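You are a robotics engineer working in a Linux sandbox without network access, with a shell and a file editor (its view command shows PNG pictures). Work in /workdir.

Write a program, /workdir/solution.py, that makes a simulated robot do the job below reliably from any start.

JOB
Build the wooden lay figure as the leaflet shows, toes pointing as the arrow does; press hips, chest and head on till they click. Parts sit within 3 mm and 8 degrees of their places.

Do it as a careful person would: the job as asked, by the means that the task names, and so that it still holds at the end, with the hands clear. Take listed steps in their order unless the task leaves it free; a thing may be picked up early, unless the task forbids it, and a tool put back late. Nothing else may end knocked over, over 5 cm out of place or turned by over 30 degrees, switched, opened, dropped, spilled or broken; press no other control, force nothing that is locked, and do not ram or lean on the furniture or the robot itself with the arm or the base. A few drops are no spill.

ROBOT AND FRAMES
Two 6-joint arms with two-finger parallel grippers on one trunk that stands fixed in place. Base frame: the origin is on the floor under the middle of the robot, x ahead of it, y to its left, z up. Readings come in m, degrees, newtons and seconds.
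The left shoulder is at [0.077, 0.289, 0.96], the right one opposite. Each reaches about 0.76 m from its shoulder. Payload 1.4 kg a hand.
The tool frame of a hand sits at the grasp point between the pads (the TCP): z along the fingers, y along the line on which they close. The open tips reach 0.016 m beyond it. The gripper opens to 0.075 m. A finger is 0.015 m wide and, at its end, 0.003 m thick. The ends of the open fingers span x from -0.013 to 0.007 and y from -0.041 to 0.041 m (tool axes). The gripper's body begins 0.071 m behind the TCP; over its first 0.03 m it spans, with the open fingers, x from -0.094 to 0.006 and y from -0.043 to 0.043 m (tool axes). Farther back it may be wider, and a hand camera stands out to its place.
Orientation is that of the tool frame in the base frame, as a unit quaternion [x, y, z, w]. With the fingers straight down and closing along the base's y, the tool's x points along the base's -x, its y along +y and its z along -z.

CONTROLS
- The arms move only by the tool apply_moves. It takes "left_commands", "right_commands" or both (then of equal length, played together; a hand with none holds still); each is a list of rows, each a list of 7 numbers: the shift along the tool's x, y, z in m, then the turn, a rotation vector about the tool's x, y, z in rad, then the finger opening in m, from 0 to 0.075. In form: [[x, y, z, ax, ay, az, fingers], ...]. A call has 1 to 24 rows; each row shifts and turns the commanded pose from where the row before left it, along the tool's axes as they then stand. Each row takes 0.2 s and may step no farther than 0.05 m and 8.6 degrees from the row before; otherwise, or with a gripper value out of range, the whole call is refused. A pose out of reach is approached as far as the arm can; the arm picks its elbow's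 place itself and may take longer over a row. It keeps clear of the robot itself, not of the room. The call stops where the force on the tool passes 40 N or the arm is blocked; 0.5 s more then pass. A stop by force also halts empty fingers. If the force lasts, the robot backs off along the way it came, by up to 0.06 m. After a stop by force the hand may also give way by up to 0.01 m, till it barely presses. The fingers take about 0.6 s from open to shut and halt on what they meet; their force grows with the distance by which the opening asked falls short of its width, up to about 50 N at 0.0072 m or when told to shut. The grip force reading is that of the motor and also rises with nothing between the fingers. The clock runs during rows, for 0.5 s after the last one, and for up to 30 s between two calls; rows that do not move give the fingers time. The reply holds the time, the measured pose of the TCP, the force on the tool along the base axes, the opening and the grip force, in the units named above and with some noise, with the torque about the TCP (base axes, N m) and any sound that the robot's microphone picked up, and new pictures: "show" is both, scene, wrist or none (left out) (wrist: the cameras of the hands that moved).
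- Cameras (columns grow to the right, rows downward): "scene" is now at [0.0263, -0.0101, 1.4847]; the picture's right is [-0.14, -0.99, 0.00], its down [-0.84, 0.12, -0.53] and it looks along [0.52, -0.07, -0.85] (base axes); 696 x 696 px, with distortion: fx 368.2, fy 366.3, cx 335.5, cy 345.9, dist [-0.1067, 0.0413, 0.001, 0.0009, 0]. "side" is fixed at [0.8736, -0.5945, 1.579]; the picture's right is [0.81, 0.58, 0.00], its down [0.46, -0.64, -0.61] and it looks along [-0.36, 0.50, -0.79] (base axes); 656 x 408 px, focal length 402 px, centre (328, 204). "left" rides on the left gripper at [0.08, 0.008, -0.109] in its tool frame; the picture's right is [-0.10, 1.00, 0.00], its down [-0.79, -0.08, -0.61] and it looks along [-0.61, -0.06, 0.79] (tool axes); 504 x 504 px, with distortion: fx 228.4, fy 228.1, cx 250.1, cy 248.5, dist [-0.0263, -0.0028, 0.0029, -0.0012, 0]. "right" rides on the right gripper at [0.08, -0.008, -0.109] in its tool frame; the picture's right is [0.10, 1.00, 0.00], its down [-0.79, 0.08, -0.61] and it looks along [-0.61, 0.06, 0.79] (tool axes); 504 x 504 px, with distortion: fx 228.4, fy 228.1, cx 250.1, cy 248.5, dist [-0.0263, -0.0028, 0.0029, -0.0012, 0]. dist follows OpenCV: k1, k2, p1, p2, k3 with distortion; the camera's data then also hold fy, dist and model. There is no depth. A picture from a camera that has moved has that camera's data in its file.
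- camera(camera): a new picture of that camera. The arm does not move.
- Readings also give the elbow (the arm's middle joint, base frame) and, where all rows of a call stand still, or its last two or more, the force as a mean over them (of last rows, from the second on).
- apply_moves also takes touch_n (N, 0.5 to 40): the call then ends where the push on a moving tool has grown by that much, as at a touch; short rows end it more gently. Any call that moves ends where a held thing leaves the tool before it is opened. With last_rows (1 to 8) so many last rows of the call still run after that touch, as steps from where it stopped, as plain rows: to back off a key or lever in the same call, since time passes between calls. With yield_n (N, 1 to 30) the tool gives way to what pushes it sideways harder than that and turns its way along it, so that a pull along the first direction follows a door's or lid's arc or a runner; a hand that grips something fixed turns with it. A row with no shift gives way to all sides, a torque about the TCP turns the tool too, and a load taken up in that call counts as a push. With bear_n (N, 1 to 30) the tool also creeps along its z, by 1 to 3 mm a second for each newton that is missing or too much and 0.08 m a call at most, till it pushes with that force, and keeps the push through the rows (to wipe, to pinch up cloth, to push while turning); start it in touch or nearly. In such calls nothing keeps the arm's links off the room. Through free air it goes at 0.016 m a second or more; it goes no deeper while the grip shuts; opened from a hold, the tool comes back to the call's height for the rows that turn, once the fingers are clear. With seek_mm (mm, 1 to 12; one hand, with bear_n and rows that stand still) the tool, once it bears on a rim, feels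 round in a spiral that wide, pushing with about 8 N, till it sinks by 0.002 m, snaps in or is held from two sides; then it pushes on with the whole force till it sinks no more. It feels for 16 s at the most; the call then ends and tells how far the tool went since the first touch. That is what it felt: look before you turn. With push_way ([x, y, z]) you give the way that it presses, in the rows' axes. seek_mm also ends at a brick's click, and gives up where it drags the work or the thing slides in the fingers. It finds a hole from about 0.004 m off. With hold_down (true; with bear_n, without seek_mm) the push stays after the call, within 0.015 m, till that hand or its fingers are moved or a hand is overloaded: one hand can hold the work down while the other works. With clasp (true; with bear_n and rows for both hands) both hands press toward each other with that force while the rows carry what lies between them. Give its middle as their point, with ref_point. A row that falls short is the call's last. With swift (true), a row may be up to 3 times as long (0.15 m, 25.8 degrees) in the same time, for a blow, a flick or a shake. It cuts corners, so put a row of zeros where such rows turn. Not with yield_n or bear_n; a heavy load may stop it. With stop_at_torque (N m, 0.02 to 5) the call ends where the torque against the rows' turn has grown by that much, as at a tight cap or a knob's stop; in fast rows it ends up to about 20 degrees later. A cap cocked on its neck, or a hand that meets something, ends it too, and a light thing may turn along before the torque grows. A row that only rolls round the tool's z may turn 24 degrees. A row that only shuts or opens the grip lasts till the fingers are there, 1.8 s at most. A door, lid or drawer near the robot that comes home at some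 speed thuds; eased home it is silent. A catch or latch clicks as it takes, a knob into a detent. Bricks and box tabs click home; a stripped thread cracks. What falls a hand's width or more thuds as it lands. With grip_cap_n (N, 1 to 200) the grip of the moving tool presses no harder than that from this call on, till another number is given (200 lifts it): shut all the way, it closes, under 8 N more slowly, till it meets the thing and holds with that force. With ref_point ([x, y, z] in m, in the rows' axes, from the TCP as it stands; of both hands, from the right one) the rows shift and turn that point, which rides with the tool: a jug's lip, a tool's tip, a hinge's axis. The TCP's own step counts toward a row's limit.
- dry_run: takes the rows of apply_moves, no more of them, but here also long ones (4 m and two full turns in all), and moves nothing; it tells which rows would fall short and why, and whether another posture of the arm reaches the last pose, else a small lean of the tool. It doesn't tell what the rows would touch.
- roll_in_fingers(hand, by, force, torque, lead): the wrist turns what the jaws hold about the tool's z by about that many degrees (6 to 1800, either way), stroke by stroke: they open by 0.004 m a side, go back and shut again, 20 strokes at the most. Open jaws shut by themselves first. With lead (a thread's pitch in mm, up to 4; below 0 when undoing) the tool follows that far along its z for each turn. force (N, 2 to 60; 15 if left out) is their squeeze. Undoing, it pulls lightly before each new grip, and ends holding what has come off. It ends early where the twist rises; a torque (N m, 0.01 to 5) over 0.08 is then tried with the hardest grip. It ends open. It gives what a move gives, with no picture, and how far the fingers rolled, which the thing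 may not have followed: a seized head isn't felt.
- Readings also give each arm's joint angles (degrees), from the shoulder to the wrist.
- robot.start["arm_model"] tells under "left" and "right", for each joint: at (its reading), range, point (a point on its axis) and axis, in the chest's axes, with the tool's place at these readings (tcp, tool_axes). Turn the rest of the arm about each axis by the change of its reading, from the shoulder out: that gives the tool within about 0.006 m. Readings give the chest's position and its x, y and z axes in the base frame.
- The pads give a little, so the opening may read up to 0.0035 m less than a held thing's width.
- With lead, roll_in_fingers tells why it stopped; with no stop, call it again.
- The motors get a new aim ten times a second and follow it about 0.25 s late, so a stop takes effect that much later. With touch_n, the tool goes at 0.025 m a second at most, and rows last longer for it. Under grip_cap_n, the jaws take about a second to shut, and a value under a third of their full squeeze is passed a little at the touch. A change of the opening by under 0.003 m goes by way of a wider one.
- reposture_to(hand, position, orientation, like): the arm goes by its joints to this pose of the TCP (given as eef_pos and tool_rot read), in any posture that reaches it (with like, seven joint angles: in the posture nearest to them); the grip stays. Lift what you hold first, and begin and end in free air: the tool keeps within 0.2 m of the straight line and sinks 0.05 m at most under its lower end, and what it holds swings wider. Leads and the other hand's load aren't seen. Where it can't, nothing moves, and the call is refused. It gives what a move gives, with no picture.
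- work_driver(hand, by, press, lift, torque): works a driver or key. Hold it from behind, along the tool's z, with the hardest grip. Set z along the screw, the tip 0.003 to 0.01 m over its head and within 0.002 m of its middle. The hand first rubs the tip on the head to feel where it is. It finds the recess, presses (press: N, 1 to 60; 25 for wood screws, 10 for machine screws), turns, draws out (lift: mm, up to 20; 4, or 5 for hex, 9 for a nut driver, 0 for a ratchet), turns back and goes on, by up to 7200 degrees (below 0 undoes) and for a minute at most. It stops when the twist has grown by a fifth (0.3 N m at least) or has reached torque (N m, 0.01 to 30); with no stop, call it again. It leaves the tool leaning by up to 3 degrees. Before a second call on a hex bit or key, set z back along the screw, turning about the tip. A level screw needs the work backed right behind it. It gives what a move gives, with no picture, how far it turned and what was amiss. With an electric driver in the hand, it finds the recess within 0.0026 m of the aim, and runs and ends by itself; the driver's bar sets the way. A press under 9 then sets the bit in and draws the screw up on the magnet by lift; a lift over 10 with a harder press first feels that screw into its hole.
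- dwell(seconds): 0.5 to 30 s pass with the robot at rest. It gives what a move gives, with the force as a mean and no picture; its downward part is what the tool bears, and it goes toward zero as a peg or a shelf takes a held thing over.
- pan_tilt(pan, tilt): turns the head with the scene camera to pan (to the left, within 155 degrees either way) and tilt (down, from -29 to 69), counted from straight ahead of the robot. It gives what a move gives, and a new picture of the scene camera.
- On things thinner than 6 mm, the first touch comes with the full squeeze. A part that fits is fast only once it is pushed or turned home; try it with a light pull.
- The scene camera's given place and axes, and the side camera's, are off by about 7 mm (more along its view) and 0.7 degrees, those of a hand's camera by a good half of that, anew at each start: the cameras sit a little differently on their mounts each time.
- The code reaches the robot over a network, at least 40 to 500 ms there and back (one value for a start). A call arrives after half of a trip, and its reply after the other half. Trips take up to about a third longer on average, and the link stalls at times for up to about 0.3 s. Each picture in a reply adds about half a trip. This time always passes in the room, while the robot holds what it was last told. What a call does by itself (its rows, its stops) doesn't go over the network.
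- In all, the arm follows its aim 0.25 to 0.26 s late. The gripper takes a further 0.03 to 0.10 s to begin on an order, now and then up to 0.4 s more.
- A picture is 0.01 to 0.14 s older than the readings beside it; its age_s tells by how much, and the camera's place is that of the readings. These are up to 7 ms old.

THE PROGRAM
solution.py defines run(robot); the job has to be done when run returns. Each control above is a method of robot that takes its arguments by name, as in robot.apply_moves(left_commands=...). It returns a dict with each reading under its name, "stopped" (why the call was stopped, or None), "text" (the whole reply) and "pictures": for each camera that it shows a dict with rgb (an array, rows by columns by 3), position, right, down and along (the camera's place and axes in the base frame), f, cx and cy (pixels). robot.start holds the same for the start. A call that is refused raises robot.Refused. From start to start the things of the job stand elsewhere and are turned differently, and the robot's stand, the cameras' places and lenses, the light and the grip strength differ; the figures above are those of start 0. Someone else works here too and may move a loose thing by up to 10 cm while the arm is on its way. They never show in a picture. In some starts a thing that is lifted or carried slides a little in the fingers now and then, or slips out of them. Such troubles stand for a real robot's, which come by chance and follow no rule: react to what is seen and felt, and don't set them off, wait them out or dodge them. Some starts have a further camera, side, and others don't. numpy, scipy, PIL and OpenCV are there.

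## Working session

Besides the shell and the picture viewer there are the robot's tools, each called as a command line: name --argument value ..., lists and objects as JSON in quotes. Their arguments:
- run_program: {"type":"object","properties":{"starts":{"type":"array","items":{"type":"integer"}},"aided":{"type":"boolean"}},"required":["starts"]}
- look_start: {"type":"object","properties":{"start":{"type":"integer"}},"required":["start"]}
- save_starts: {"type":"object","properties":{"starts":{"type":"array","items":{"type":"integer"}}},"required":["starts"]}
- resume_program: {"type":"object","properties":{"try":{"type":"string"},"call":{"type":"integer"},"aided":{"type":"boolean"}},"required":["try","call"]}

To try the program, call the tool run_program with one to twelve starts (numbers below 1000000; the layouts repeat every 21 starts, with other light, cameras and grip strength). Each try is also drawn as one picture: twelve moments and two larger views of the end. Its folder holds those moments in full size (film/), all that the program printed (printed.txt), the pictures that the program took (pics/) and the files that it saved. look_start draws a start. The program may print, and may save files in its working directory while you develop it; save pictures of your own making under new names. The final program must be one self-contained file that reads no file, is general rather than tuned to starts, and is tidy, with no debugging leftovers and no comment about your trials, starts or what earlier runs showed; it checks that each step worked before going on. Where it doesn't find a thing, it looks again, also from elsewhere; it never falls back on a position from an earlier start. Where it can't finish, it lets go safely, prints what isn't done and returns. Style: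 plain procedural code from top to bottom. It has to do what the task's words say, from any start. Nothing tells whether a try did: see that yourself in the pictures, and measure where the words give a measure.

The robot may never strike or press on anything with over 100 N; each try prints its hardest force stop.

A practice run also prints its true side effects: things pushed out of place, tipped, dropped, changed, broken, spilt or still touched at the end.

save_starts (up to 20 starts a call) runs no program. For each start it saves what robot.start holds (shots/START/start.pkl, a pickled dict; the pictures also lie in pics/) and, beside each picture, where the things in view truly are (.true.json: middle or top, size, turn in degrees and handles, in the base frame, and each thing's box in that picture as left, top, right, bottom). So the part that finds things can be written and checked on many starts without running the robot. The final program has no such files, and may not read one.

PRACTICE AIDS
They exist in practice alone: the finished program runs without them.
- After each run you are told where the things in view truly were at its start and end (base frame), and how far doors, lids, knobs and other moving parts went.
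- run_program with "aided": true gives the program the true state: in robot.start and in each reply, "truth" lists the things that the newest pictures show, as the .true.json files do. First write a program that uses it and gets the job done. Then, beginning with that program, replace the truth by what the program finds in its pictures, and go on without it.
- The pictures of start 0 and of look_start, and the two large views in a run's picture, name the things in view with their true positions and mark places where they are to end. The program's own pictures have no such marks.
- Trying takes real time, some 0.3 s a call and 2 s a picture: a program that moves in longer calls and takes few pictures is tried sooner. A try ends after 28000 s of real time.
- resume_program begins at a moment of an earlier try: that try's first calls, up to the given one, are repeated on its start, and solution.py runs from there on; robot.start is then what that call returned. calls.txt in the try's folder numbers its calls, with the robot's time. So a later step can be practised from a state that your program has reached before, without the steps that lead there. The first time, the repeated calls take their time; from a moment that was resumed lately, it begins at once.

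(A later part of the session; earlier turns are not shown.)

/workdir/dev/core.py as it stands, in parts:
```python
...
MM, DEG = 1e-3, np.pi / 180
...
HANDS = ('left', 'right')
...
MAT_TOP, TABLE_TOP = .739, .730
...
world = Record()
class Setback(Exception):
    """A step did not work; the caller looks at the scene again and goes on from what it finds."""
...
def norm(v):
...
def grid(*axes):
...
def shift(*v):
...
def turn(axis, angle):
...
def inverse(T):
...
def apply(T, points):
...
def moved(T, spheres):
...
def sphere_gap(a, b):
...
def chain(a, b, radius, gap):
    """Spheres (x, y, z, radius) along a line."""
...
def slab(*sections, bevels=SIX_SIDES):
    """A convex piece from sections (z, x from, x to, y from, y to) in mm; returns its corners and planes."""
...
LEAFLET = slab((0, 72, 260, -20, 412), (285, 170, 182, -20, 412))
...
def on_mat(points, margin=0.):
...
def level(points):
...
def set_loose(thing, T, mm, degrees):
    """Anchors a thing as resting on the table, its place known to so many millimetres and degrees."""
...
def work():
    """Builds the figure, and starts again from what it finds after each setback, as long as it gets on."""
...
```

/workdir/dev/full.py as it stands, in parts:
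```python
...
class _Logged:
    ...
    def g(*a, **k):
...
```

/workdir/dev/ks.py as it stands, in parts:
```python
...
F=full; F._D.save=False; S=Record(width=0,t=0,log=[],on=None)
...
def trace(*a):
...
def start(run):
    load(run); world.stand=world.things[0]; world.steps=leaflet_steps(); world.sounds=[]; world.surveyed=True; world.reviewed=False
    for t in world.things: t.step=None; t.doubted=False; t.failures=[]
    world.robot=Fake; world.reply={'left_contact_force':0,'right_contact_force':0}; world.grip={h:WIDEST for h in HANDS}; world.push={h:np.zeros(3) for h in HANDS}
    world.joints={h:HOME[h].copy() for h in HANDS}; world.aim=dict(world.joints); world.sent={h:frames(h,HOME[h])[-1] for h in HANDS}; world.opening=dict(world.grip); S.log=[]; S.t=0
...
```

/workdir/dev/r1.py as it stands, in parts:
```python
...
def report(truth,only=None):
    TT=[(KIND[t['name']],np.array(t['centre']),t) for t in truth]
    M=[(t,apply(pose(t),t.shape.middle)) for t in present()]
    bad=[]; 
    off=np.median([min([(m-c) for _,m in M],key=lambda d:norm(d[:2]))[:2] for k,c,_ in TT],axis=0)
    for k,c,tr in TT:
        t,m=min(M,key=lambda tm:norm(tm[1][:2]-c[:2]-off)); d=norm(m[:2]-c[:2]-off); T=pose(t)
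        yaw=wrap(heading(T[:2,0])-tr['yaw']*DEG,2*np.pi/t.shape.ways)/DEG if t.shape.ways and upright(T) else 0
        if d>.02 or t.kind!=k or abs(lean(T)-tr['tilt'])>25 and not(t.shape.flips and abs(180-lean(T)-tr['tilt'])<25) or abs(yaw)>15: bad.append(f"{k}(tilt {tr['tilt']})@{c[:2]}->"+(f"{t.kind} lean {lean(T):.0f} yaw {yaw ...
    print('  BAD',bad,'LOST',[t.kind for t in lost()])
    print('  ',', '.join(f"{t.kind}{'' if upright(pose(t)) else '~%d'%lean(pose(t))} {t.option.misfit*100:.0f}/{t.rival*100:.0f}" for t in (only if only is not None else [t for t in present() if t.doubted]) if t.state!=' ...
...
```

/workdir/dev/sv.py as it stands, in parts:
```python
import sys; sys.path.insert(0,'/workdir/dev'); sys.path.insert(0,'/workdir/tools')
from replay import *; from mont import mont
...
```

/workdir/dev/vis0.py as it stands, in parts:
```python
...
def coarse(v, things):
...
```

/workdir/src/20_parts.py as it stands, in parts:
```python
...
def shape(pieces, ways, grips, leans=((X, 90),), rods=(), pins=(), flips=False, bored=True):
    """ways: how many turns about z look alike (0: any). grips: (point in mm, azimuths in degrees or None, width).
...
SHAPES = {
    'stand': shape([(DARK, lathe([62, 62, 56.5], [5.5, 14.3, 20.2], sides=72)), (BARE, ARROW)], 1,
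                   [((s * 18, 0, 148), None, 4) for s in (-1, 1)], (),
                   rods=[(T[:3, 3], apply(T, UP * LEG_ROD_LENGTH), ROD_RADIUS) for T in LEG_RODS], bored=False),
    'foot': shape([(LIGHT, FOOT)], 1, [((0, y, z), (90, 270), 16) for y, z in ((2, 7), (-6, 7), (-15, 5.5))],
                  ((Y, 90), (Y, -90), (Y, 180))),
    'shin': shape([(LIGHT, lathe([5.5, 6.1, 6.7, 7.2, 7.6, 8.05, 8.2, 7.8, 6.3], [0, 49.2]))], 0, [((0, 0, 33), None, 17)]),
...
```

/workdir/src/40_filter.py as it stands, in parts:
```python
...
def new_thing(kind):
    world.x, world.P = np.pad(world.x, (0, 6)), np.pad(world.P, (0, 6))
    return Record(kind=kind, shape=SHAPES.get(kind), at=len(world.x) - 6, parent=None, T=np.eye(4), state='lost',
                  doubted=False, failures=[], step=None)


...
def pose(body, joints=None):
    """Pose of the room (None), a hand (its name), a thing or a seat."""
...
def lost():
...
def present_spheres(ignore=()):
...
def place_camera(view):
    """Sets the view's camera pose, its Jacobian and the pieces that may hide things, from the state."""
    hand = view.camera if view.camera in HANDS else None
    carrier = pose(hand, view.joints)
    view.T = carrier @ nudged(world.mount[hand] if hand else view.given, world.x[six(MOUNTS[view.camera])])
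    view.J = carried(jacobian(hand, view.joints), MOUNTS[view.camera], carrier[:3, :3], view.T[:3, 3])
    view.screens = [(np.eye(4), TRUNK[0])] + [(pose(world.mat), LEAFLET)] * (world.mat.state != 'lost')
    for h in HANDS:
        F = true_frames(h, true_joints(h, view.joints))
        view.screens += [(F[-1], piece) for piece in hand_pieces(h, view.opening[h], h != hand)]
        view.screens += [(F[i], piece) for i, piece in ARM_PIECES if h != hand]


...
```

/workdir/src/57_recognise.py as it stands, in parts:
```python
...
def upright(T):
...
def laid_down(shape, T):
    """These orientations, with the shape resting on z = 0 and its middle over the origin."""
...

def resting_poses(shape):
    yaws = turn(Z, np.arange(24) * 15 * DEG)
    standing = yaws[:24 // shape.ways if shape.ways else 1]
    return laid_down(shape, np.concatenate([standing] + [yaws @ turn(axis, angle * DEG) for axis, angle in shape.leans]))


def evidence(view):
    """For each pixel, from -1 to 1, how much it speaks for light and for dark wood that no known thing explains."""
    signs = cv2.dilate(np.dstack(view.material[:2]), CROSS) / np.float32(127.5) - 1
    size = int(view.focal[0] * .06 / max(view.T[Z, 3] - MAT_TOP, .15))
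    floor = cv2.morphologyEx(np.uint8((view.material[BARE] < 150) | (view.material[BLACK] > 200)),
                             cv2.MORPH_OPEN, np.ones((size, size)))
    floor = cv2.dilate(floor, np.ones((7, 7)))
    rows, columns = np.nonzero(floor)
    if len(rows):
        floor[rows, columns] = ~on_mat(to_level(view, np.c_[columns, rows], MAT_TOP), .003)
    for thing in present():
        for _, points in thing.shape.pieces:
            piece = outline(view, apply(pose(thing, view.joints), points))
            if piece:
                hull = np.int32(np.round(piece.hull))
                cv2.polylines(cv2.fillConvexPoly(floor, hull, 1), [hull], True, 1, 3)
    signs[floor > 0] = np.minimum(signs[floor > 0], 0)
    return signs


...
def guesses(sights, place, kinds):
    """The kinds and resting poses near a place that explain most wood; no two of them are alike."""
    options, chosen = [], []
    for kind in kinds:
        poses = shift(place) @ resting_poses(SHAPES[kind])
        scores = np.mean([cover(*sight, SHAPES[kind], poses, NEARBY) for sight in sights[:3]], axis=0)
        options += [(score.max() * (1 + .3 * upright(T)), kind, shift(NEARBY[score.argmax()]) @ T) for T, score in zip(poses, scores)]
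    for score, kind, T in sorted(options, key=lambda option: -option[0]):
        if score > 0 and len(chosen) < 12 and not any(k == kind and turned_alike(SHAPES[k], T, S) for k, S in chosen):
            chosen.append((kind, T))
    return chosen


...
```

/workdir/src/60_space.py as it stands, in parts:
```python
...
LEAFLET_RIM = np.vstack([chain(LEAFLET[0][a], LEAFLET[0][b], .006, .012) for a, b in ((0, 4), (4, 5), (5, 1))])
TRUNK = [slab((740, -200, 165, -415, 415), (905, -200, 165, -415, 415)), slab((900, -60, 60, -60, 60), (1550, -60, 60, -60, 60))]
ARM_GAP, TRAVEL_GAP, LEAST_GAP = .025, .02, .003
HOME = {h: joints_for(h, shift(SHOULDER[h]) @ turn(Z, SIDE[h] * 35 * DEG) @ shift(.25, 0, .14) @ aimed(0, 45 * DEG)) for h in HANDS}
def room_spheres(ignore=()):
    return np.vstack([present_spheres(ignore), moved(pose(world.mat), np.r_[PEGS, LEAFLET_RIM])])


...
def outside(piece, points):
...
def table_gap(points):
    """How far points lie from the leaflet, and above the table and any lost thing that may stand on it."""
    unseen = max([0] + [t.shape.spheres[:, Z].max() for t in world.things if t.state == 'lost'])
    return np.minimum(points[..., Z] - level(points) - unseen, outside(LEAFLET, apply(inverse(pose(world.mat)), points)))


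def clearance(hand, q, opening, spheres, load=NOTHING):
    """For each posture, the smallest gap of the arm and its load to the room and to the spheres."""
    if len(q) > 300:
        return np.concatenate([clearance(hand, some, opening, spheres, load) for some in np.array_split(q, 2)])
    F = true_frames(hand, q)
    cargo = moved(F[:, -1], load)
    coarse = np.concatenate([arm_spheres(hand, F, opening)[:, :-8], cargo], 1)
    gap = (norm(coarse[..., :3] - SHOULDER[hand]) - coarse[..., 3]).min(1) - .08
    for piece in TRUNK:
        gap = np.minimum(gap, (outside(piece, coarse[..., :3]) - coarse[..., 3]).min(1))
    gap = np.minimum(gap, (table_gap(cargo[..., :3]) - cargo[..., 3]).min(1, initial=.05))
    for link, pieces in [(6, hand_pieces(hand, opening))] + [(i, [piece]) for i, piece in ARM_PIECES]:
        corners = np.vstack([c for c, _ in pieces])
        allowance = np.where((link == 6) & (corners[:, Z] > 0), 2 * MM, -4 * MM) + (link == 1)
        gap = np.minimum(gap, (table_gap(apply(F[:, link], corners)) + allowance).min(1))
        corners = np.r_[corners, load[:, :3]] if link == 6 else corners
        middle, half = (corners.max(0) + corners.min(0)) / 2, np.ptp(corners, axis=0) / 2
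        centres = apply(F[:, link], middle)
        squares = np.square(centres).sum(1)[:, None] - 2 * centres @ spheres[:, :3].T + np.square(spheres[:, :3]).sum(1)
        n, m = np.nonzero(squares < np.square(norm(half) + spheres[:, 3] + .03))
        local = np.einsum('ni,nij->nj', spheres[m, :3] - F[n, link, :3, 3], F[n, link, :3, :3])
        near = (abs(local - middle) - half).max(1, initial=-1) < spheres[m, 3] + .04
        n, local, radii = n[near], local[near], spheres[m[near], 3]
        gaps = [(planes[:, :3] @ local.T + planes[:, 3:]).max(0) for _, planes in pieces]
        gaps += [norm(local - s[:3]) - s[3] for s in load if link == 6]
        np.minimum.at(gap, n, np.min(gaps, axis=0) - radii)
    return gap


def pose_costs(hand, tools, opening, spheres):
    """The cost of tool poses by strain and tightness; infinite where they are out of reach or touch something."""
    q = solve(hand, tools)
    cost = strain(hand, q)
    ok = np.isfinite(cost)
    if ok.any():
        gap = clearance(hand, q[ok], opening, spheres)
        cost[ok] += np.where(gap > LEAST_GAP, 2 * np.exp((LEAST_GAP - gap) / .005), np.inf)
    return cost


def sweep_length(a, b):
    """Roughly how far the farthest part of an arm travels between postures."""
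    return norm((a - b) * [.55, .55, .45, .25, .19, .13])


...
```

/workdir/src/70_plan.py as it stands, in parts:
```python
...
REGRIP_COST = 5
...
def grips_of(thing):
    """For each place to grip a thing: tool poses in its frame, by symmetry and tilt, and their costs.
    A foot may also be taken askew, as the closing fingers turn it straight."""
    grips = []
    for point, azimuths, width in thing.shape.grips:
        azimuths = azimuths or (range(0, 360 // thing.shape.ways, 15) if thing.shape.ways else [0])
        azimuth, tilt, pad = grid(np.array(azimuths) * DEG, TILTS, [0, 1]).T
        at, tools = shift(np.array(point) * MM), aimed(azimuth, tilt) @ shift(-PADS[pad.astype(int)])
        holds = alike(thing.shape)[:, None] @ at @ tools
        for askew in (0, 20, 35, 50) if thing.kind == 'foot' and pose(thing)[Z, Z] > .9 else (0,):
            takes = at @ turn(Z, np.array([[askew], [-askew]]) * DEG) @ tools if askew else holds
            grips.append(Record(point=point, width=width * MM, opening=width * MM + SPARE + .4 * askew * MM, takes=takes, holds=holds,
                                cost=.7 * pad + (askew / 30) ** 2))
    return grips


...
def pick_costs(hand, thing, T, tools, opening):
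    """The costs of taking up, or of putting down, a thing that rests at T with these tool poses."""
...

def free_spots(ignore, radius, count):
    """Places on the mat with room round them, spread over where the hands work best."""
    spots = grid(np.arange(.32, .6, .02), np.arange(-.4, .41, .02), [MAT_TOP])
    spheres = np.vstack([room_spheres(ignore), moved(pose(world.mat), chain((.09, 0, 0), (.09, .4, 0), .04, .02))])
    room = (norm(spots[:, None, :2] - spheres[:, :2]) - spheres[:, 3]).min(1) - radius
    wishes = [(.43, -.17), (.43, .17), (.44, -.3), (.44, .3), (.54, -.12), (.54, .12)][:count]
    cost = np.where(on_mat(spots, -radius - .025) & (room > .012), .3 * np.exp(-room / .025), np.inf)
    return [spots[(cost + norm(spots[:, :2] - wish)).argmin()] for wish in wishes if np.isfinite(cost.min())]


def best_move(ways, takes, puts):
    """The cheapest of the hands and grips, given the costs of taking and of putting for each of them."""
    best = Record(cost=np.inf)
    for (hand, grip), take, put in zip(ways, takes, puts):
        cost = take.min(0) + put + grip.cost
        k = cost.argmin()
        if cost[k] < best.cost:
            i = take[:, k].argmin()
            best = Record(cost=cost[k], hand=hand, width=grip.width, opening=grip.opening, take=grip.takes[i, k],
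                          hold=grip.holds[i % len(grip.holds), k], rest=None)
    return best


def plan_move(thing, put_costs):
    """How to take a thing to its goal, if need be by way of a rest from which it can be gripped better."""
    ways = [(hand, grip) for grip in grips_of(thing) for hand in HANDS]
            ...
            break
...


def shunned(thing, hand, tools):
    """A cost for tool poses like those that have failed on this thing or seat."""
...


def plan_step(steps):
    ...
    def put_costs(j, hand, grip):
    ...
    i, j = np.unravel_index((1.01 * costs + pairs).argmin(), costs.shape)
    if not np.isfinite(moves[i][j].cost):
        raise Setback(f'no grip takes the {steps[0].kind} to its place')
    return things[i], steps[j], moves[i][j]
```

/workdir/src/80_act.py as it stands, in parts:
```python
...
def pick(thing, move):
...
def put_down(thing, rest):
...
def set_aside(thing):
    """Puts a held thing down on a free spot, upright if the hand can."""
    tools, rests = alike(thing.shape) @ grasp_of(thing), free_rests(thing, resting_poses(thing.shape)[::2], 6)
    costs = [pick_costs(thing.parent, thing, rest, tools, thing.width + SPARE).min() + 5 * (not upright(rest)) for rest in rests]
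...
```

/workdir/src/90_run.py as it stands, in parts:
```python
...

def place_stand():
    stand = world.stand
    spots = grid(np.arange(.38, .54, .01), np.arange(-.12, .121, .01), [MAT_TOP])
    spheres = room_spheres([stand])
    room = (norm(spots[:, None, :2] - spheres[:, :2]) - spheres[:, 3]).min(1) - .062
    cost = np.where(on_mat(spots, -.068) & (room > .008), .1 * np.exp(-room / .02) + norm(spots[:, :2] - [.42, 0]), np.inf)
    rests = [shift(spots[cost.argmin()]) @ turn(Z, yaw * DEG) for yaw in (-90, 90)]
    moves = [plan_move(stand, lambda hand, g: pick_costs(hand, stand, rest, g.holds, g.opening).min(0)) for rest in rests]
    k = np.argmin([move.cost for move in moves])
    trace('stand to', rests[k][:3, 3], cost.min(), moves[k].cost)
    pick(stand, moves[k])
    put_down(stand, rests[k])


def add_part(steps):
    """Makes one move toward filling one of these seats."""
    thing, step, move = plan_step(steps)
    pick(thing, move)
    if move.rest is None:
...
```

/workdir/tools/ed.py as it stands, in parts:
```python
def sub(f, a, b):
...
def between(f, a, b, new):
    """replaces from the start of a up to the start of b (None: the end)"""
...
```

View /workdir/view/a.png

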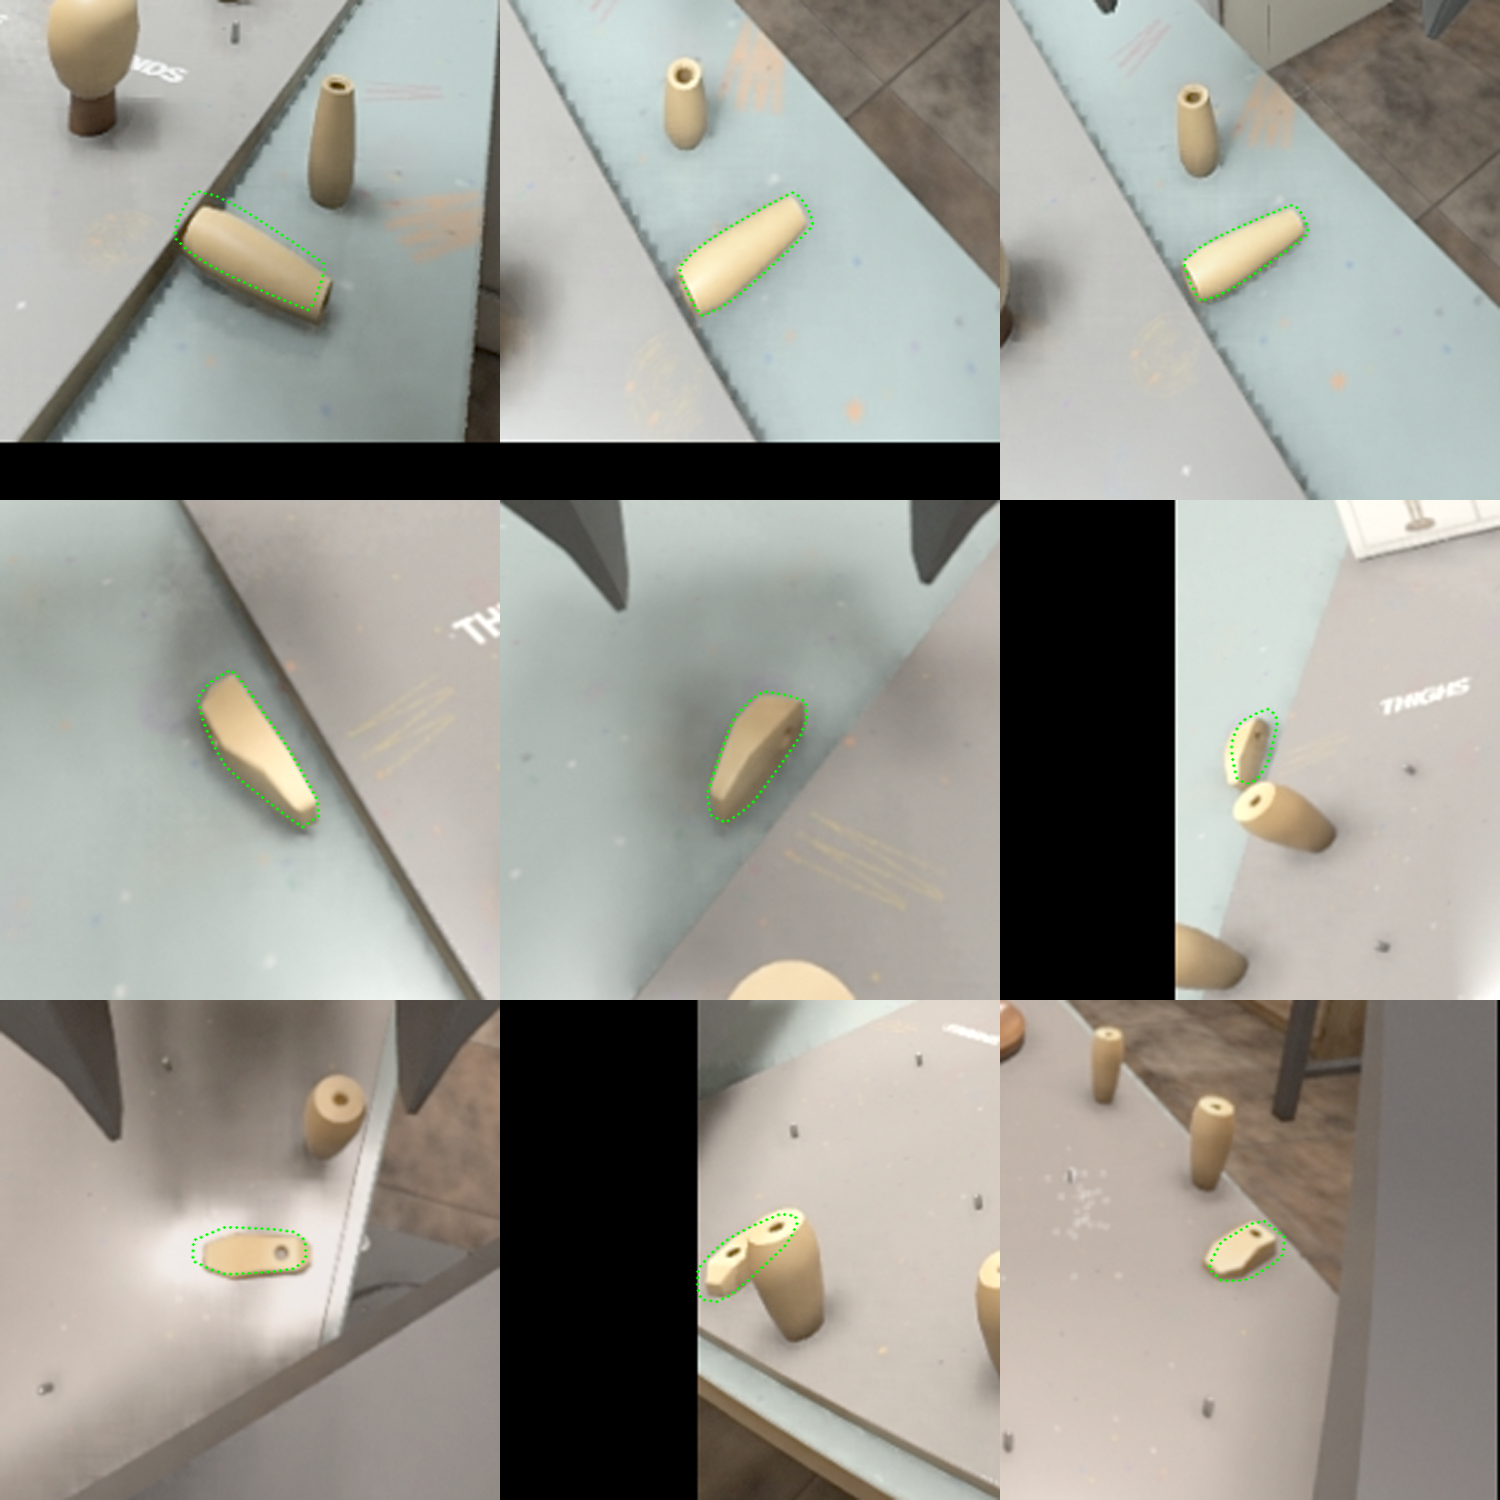

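```bash
cd /workdir; python - <<'E'
import sys; sys.path.insert(0,'/workdir/tools')
from ed import *
sub('src/20_parts.py','''[((0, y, z), (90, 270), 16) for y, z in ((2, 7), (-6, 7), (-15, 5.5))],
                  ((Y, 90), (Y, -90), (Y, 180))),''','''[((0, y, z), (90, 270), 16) for y, z in ((2, 7), (-6, 7), (-15, 5.5))]
                  + [((0, -9, 4), (0, 180), 42)], ((Y, 90), (Y, -90), (Y, 180))),''')
sub('src/60_space.py',"(corners[:, Z] > 0), 2 * MM, -4 * MM)","(corners[:, Z] > 0), 3.5 * MM, -4 * MM)")
sub('src/70_plan.py','''    A foot may also be taken askew, as the closing fingers turn it straight."""''','''    A foot may also be taken askew, as the closing fingers turn it straight, or by heel and toe if need be."""''')
sub('src/70_plan.py','''        for askew in (0, 20, 35, 50) if thing.kind == 'foot' and pose(thing)[Z, Z] > .9 else (0,):''','''        for askew in (0, 20, 35, 50) if thing.kind == 'foot' and width < 20 and upright(pose(thing)) else (0,):''')
sub('src/70_plan.py',"cost=.7 * pad + (askew / 30) ** 2))","cost=.7 * pad + (askew / 30) ** 2 + 6 * (width > 40)))")
between('src/70_plan.py','def free_spots(','def best_move(','''def free_rests(thing, orientations, count):
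    """Poses for a thing on the mat with room round them, spread over where the hands work best."""
    spots, radius = grid(np.arange(.32, .62, .02), np.arange(-.4, .41, .02), [MAT_TOP]), norm(thing.shape.spheres[:, :2]).max() + .015
    spheres = np.vstack([room_spheres([thing]), moved(pose(world.mat), chain((.09, 0, 0), (.09, .4, 0), .04, .02))])
    room = (norm(spots[:, None, :2] - spheres[:, :2]) - spheres[:, 3]).min(1) - radius
    wishes = [(.43, -.17), (.43, .17), (.44, -.3), (.44, .3), (.54, -.12), (.54, .12)][:count]
    cost = np.where(on_mat(spots, -min(radius, .04) - .025) & (room > .008), .3 * np.exp(-room / .025), np.inf)
    return [shift(spots[(cost + norm(spots[:, :2] - wish)).argmin()]) @ T for wish in wishes if np.isfinite(cost.min())
            for T in orientations]


''')
between('src/70_plan.py','def plan_move(','def shunned(','''def plan_move(thing, put_costs, rests=None):
    """How to take a thing to its goal, if need be by way of a rest from which it can be gripped better.
    With no put_costs, how to take it to any of the rests."""
    ways = [(hand, grip) for grip in grips_of(thing) for hand in HANDS]
    takes = [pick_costs(hand, thing, pose(thing), g.takes, g.opening) + shunned(thing, hand, g.takes) for hand, g in ways]
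    puts = put_costs and [put_costs(hand, g) for hand, g in ways]
    best = best_move(ways, takes, puts) if puts else Record(cost=np.inf)
    if best.cost < REGRIP_COST + 3 or not any(np.isfinite(take).any() for take in takes):
        return best
    for rest in rests or free_rests(thing, resting_poses(thing.shape, 1 if upright(pose(thing)) else 8), 4):
        costs = {(hand, g.point): pick_costs(hand, thing, rest, g.holds, g.opening) for hand, g in ways if g.takes is g.holds}
        there = [costs[hand, g.point] for hand, g in ways]
        first = best_move(ways, takes, [cost.min(0) for cost in there])
        if puts and first.cost < 2 * best.cost:
            first.cost = (first.cost + best_move(ways, there, puts).cost) / 2
        first.cost += REGRIP_COST + 3 * (1 - rest[Z, Z])
        if first.cost < best.cost:
            best, first.rest = first, rest
    return best


''')
sub('src/70_plan.py','''    if not np.isfinite(moves[i][j].cost):
        raise Setback(f'no grip takes the {steps[0].kind} to its place')
    return things[i], steps[j], moves[i][j]
''','''    if np.isfinite(moves[i][j].cost):
        return things[i], steps[j], moves[i][j]
    return make_room(things[i])


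def make_room(thing):
    """For a thing that no grip takes to its place, a move that puts it, or one of its neighbours, elsewhere."""
    for other in sorted(world.things[1:], key=lambda t: norm(pose(t)[:2, 3] - pose(thing)[:2, 3])):
        if other.state == 'loose' and other.removals < 2 and norm(pose(other)[:2, 3] - pose(thing)[:2, 3]) < .17:
            move = plan_move(other, None)
            if np.isfinite(move.cost):
                other.removals += 1
                return other, None, move
    raise Setback(f'no grip takes the {thing.kind} to its place')
''')
sub('src/40_filter.py',"doubted=False, failures=[], step=None)","doubted=False, failures=[], removals=0, step=None)")
between('src/57_recognise.py','def resting_poses(','def evidence(','''def resting_poses(shape, count):
    """The ways in which a shape can rest: upright in steps of 15 or 30 degrees, and lying in so many directions if count > 1."""
    standing = turn(Z, np.arange(0, 360 // shape.ways, 15 if count > 12 else 30) * DEG if shape.ways else np.zeros(1))
    yaws = turn(Z, np.arange(count) * 2 * np.pi / count)
    return laid_down(shape, np.concatenate([standing] + [yaws @ turn(axis, angle * DEG) for axis, angle in shape.leans if count > 1]))


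''')
sub('src/57_recognise.py',"resting_poses(SHAPES[kind])","resting_poses(SHAPES[kind], 24)")
sub('src/80_act.py',"resting_poses(thing.shape)[::2], 6)","resting_poses(thing.shape, 8), 6)")
between('src/90_run.py','def place_stand():','def add_part(','''def place_stand():
    """Sets the stand where both arms reach it well, with one rod toward each of them."""
    stand, T = world.stand, pose(world.stand)
    spots = np.r_[[T[:3, 3]], grid(np.arange(.38, .58, .01), np.arange(-.15, .151, .01), [MAT_TOP])]
    spheres = room_spheres([stand])
    room = (norm(spots[:, None, :2] - spheres[:, :2]) - spheres[:, 3]).min(1) - .062
    cost = .1 * np.exp(-room / .02) + norm(spots[:, :2] - [.42, 0])
    cost[1:][~on_mat(spots[1:], -.068) | (room[1:] < .008)] = np.inf
    if cost[0] > cost.min() + .03 or abs(T[X, X]) > .35:
        move = plan_move(stand, None, [shift(spots[cost.argmin()]) @ turn(Z, yaw * DEG) for yaw in (-90, 90)])
        if not np.isfinite(move.cost):
            raise Setback('no grip moves the stand')
        trace('stand to', move.rest[:3, 3], cost.min(), move.cost)
        pick(stand, move)
        put_down(stand, move.rest)


''')
E
sed -i 's/t.failures=\[\]$/t.failures=[]; t.removals=0/' dev/ks.py; python tools/build.py; export OMP_NUM_THREADS=1 OPENBLAS_NUM_THREADS=1; cd /tmp/rp; (python /workdir/dev/ks.py 2 1 > /tmp/o1 2>&1 & python /workdir/dev/ks.py 12 16; wait; cat /tmp/o1) | cut -c1-600
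```

```text
12 cpu 31 sim 1316 18 [0.42 0.  ] stan:l6R foot:l4 foot:l6 shin:l1 shin:l1 knee:l2 knee:l2 thig:l1 thig:l1 hips:l2 Pl20 wais:r2 ches:r4 Pr30 head:r2 Pr35 uppe:l1 uppe:r1 fore:r1 fore:r3 hand:r1 hand:r6R hand:l1
16 cpu 16 sim 219 1 [0.42 0.  ] stan:l6R foot:l8R foot:r3 thig:l6R thig:l6R !!no grip takes the foot to its place !!no grip takes the foot to its place
2 cpu 57 sim 1297 18 [ 0.45 -0.05] stan:l6R foot:l4 foot:l18R foot:l9 shin:l1 shin:r1 knee:l2 knee:l2 thig:l1 thig:l1 hips:r2 Pr15 wais:r2 ches:r5 Pr25 head:r2 Pr30 uppe:r1 uppe:l1 fore:r1 fore:l1 hand:r1 hand:l4
1 cpu 29 sim 1269 18 [ 0.41 -0.04] stan:r6R foot:l7 foot:l7 shin:l1 shin:r1 knee:r2 knee:l4 thig:l0 thig:l1 hips:r2 Pr15 wais:r2 ches:r3 Pr25 head:r3 Pr30 uppe:l1 uppe:r1 fore:l1 fore:r1 hand:r1 hand:l2
```

```bash
cd /workdir; python - <<'E'
import sys; sys.path.insert(0,'/workdir/tools')
from ed import *
sub('src/70_plan.py',"6 * (width > 40)","9 * (width > 40)")
sub('src/60_space.py',"TRUNK = [slab((740, -200, 165, -415, 415), (905, -200, 165, -415, 415)), slab((900, -60, 60, -60, 60), (1550, -60, 60, -60, 60))]\n",
"BEAM, POST = slab((740, -200, 165, -415, 415), (905, -200, 165, -415, 415)), slab((900, -60, 60, -60, 60), (1550, -60, 60, -60, 60))\nBEAM_RIM = chain((.157, -.22, .897), (.157, .22, .897), .011, .015)\n")
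sub('src/60_space.py',"np.vstack([present_spheres(ignore), moved(","np.vstack([present_spheres(ignore), BEAM_RIM, moved(")
sub('src/60_space.py','''    for piece in TRUNK:
        gap = np.minimum(gap, (outside(piece, coarse[..., :3]) - coarse[..., 3]).min(1))
''','''    for piece, leeway in (POST, 0), (BEAM, .015):
        gap = np.minimum(gap, (outside(piece, coarse[..., :3]) - coarse[..., 3]).min(1) + leeway)
''')
sub('src/60_space.py','''    return np.minimum(points[..., Z] - level(points) - unseen, outside(LEAFLET, apply(inverse(pose(world.mat)), points)))''',
'''    return np.min([points[..., Z] - level(points) - unseen, outside(BEAM, points),
                   outside(LEAFLET, apply(inverse(pose(world.mat)), points))], axis=0)''')
sub('src/60_space.py',"How far points lie from the leaflet, and above","How far points lie from the leaflet and the robot's beam, and above")
sub('src/60_space.py',"for t in world.things if t.state == 'lost'])","for t in lost()])")
sub('src/40_filter.py',"TRUNK[0]","BEAM")
between('src/60_space.py','def pose_costs(','def sweep_length(','')
E
grep -n pose_costs src/*.py; python tools/build.py; cat > dev/k3.py <<'E'
# random lying parts
import sys; sys.path.insert(0,'/workdir/dev')
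from ks import *
rng=np.random.default_rng(int(sys.argv[1]))
for run in sys.argv[2:]:
    start([r for r in RUNS if r.endswith('start'+run)][0]); t0=time.time(); ch=[]
    for t in world.things[1:]:
        if rng.random()<.5:
            for _ in range(50):
                P=resting_poses(t.shape,24); P=P[P[:,2,2]<.99]; T=shift(rng.uniform(.35,.65),rng.uniform(-.38,.38),MAT_TOP)@P[rng.integers(len(P))]
                sp=moved(T,t.shape.spheres)
                if sphere_gap(sp,room_spheres([t]))>.004 and table_gap(sp[:,:3]+[0,0,.01]).min()>.008 and on_mat(sp[:,:3]).all(): set_loose(t,T,1,1); ch.append(t.kind[:4]); break
    try: F.work()
    except SystemExit: pickle.dump({k:v for k,v in vars(world).items() if k not in('robot','reply')},open(f'/tmp/ks_{run}.pkl','wb'))
    print(run,ch,f'cpu {time.time()-t0:.0f} sim {S.t:.0f}',sum(st.thing is not None for st in world.steps),' '.join(S.log),flush=True)
E
export OMP_NUM_THREADS=1 OPENBLAS_NUM_THREADS=1; cd /tmp/rp; (python /workdir/dev/k3.py 1 4 9 5 > /tmp/o1 2>&1 & python /workdir/dev/ks.py 16 2;  python /workdir/dev/k3.py 2 1 3; wait; cat /tmp/o1) | cut -c1-700
```

```text
16 cpu 17 sim 219 1 [0.42 0.  ] stan:l6R foot:l8R foot:r3 thig:l6R thig:l6R !!no grip takes the foot to its place !!no grip takes the foot to its place
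2 cpu 63 sim 1297 18 [ 0.45 -0.05] stan:l6R foot:l4 foot:l21R foot:l12 shin:l1 shin:r1 knee:l2 knee:l2 thig:l1 thig:l1 hips:r2 Pr15 wais:r2 ches:r5 Pr25 head:r2 Pr30 uppe:r1 uppe:l1 fore:r1 fore:l1 hand:r1 hand:l4
1 ['hips', 'head', 'knee', 'hand', 'thig', 'uppe', 'fore'] cpu 31 sim 1126 15 [0.42 0.  ] stan:r6R foot:l7 foot:l7 shin:l1 shin:r1 knee:l3 knee:l3 thig:l1 thig:r3 hips:l8R hips:r2 Pr20 wais:r2 ches:r3 Pr30 head:r6 Pr30 uppe:r1 uppe:l3 fore:l1 !!no grip takes the forearm to its place !!no grip takes the forearm to its place
3 ['hips', 'wais', 'head', 'foot', 'foot', 'shin', 'thig', 'uppe'] cpu 26 sim 274 1 [0.42 0.  ] stan:r6R foot:l14 wais:l8R fore:r6R head:r10R fore:l6R !!no grip takes the foot to its place !!no grip takes the foot to its place
4 ['ches', 'foot', 'thig', 'shin', 'knee', 'fore'] cpu 14 sim 273 1 foot:l6 hips:r6R uppe:r6R uppe:r6R hand:r6R hand:r6R hips:r6R !!no grip takes the foot to its place !!no grip takes the foot to its place
9 ['ches', 'head', 'foot', 'shin', 'knee', 'thig', 'hand', 'shin', 'knee', 'hand'] cpu 53 sim 616 5 [0.45 0.01] stan:r6R foot:l3 foot:l20R foot:r13 shin:r3 shin:r3 knee:l3 uppe:r6R hips:r6R fore:r6R uppe:r6R hand:r11R !!no grip takes the knee to its place !!no grip takes the knee to its place
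5 ['hips', 'wais', 'fore', 'hand', 'shin', 'knee', 'thig'] cpu 37 sim 1236 17 [0.42 0.  ] stan:l6R foot:l3 foot:r3 shin:l1 shin:l4 knee:l2 knee:r3 thig:l1 thig:r10R thig:l2 hips:r10 Pr20 wais:l2 ches:l3 Pl30 head:r3 Pr30 uppe:r1 uppe:l1 fore:l1 fore:l2 hand:r2 !!no grip takes the hand to its place !!no grip takes the hand to its place
```

```bash
cd /workdir; wc -l src/*.py; ls runs | tail -5; cat tools/build.py
```

```text
   126 src/10_head.py
    86 src/20_parts.py
    89 src/30_arm.py
   157 src/40_filter.py
   285 src/50_measure.py
    38 src/55_mat.py
   194 src/57_recognise.py
   120 src/60_space.py
   189 src/65_motion.py
   173 src/70_plan.py
   173 src/75_survey.py
   314 src/80_act.py
   123 src/90_run.py
  2067 total
022_start0
023_start0
023_start4
024_start0
025_start0
import glob,sys,re
src=''.join(open(f).read() for f in sorted(glob.glob('/workdir/src/*.py'))).rstrip()+'\n'
open('/workdir/dev/core.py','w').write(src+'\n\ndef trace(*a): print(*a)\n')
open('/workdir/dev/full.py','w').write(src+open('/workdir/dev/hooks.py').read())
if 'dev' in sys.argv: open('/workdir/solution.py','w').write(src+open('/workdir/dev/hooks.py').read()+''.join(open(f).read() for f in sys.argv[2:]))
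if 'final' in sys.argv: open('/workdir/solution.py','w').write(re.sub(r'(?m)^ *trace\(.*\)\n','',src))
```

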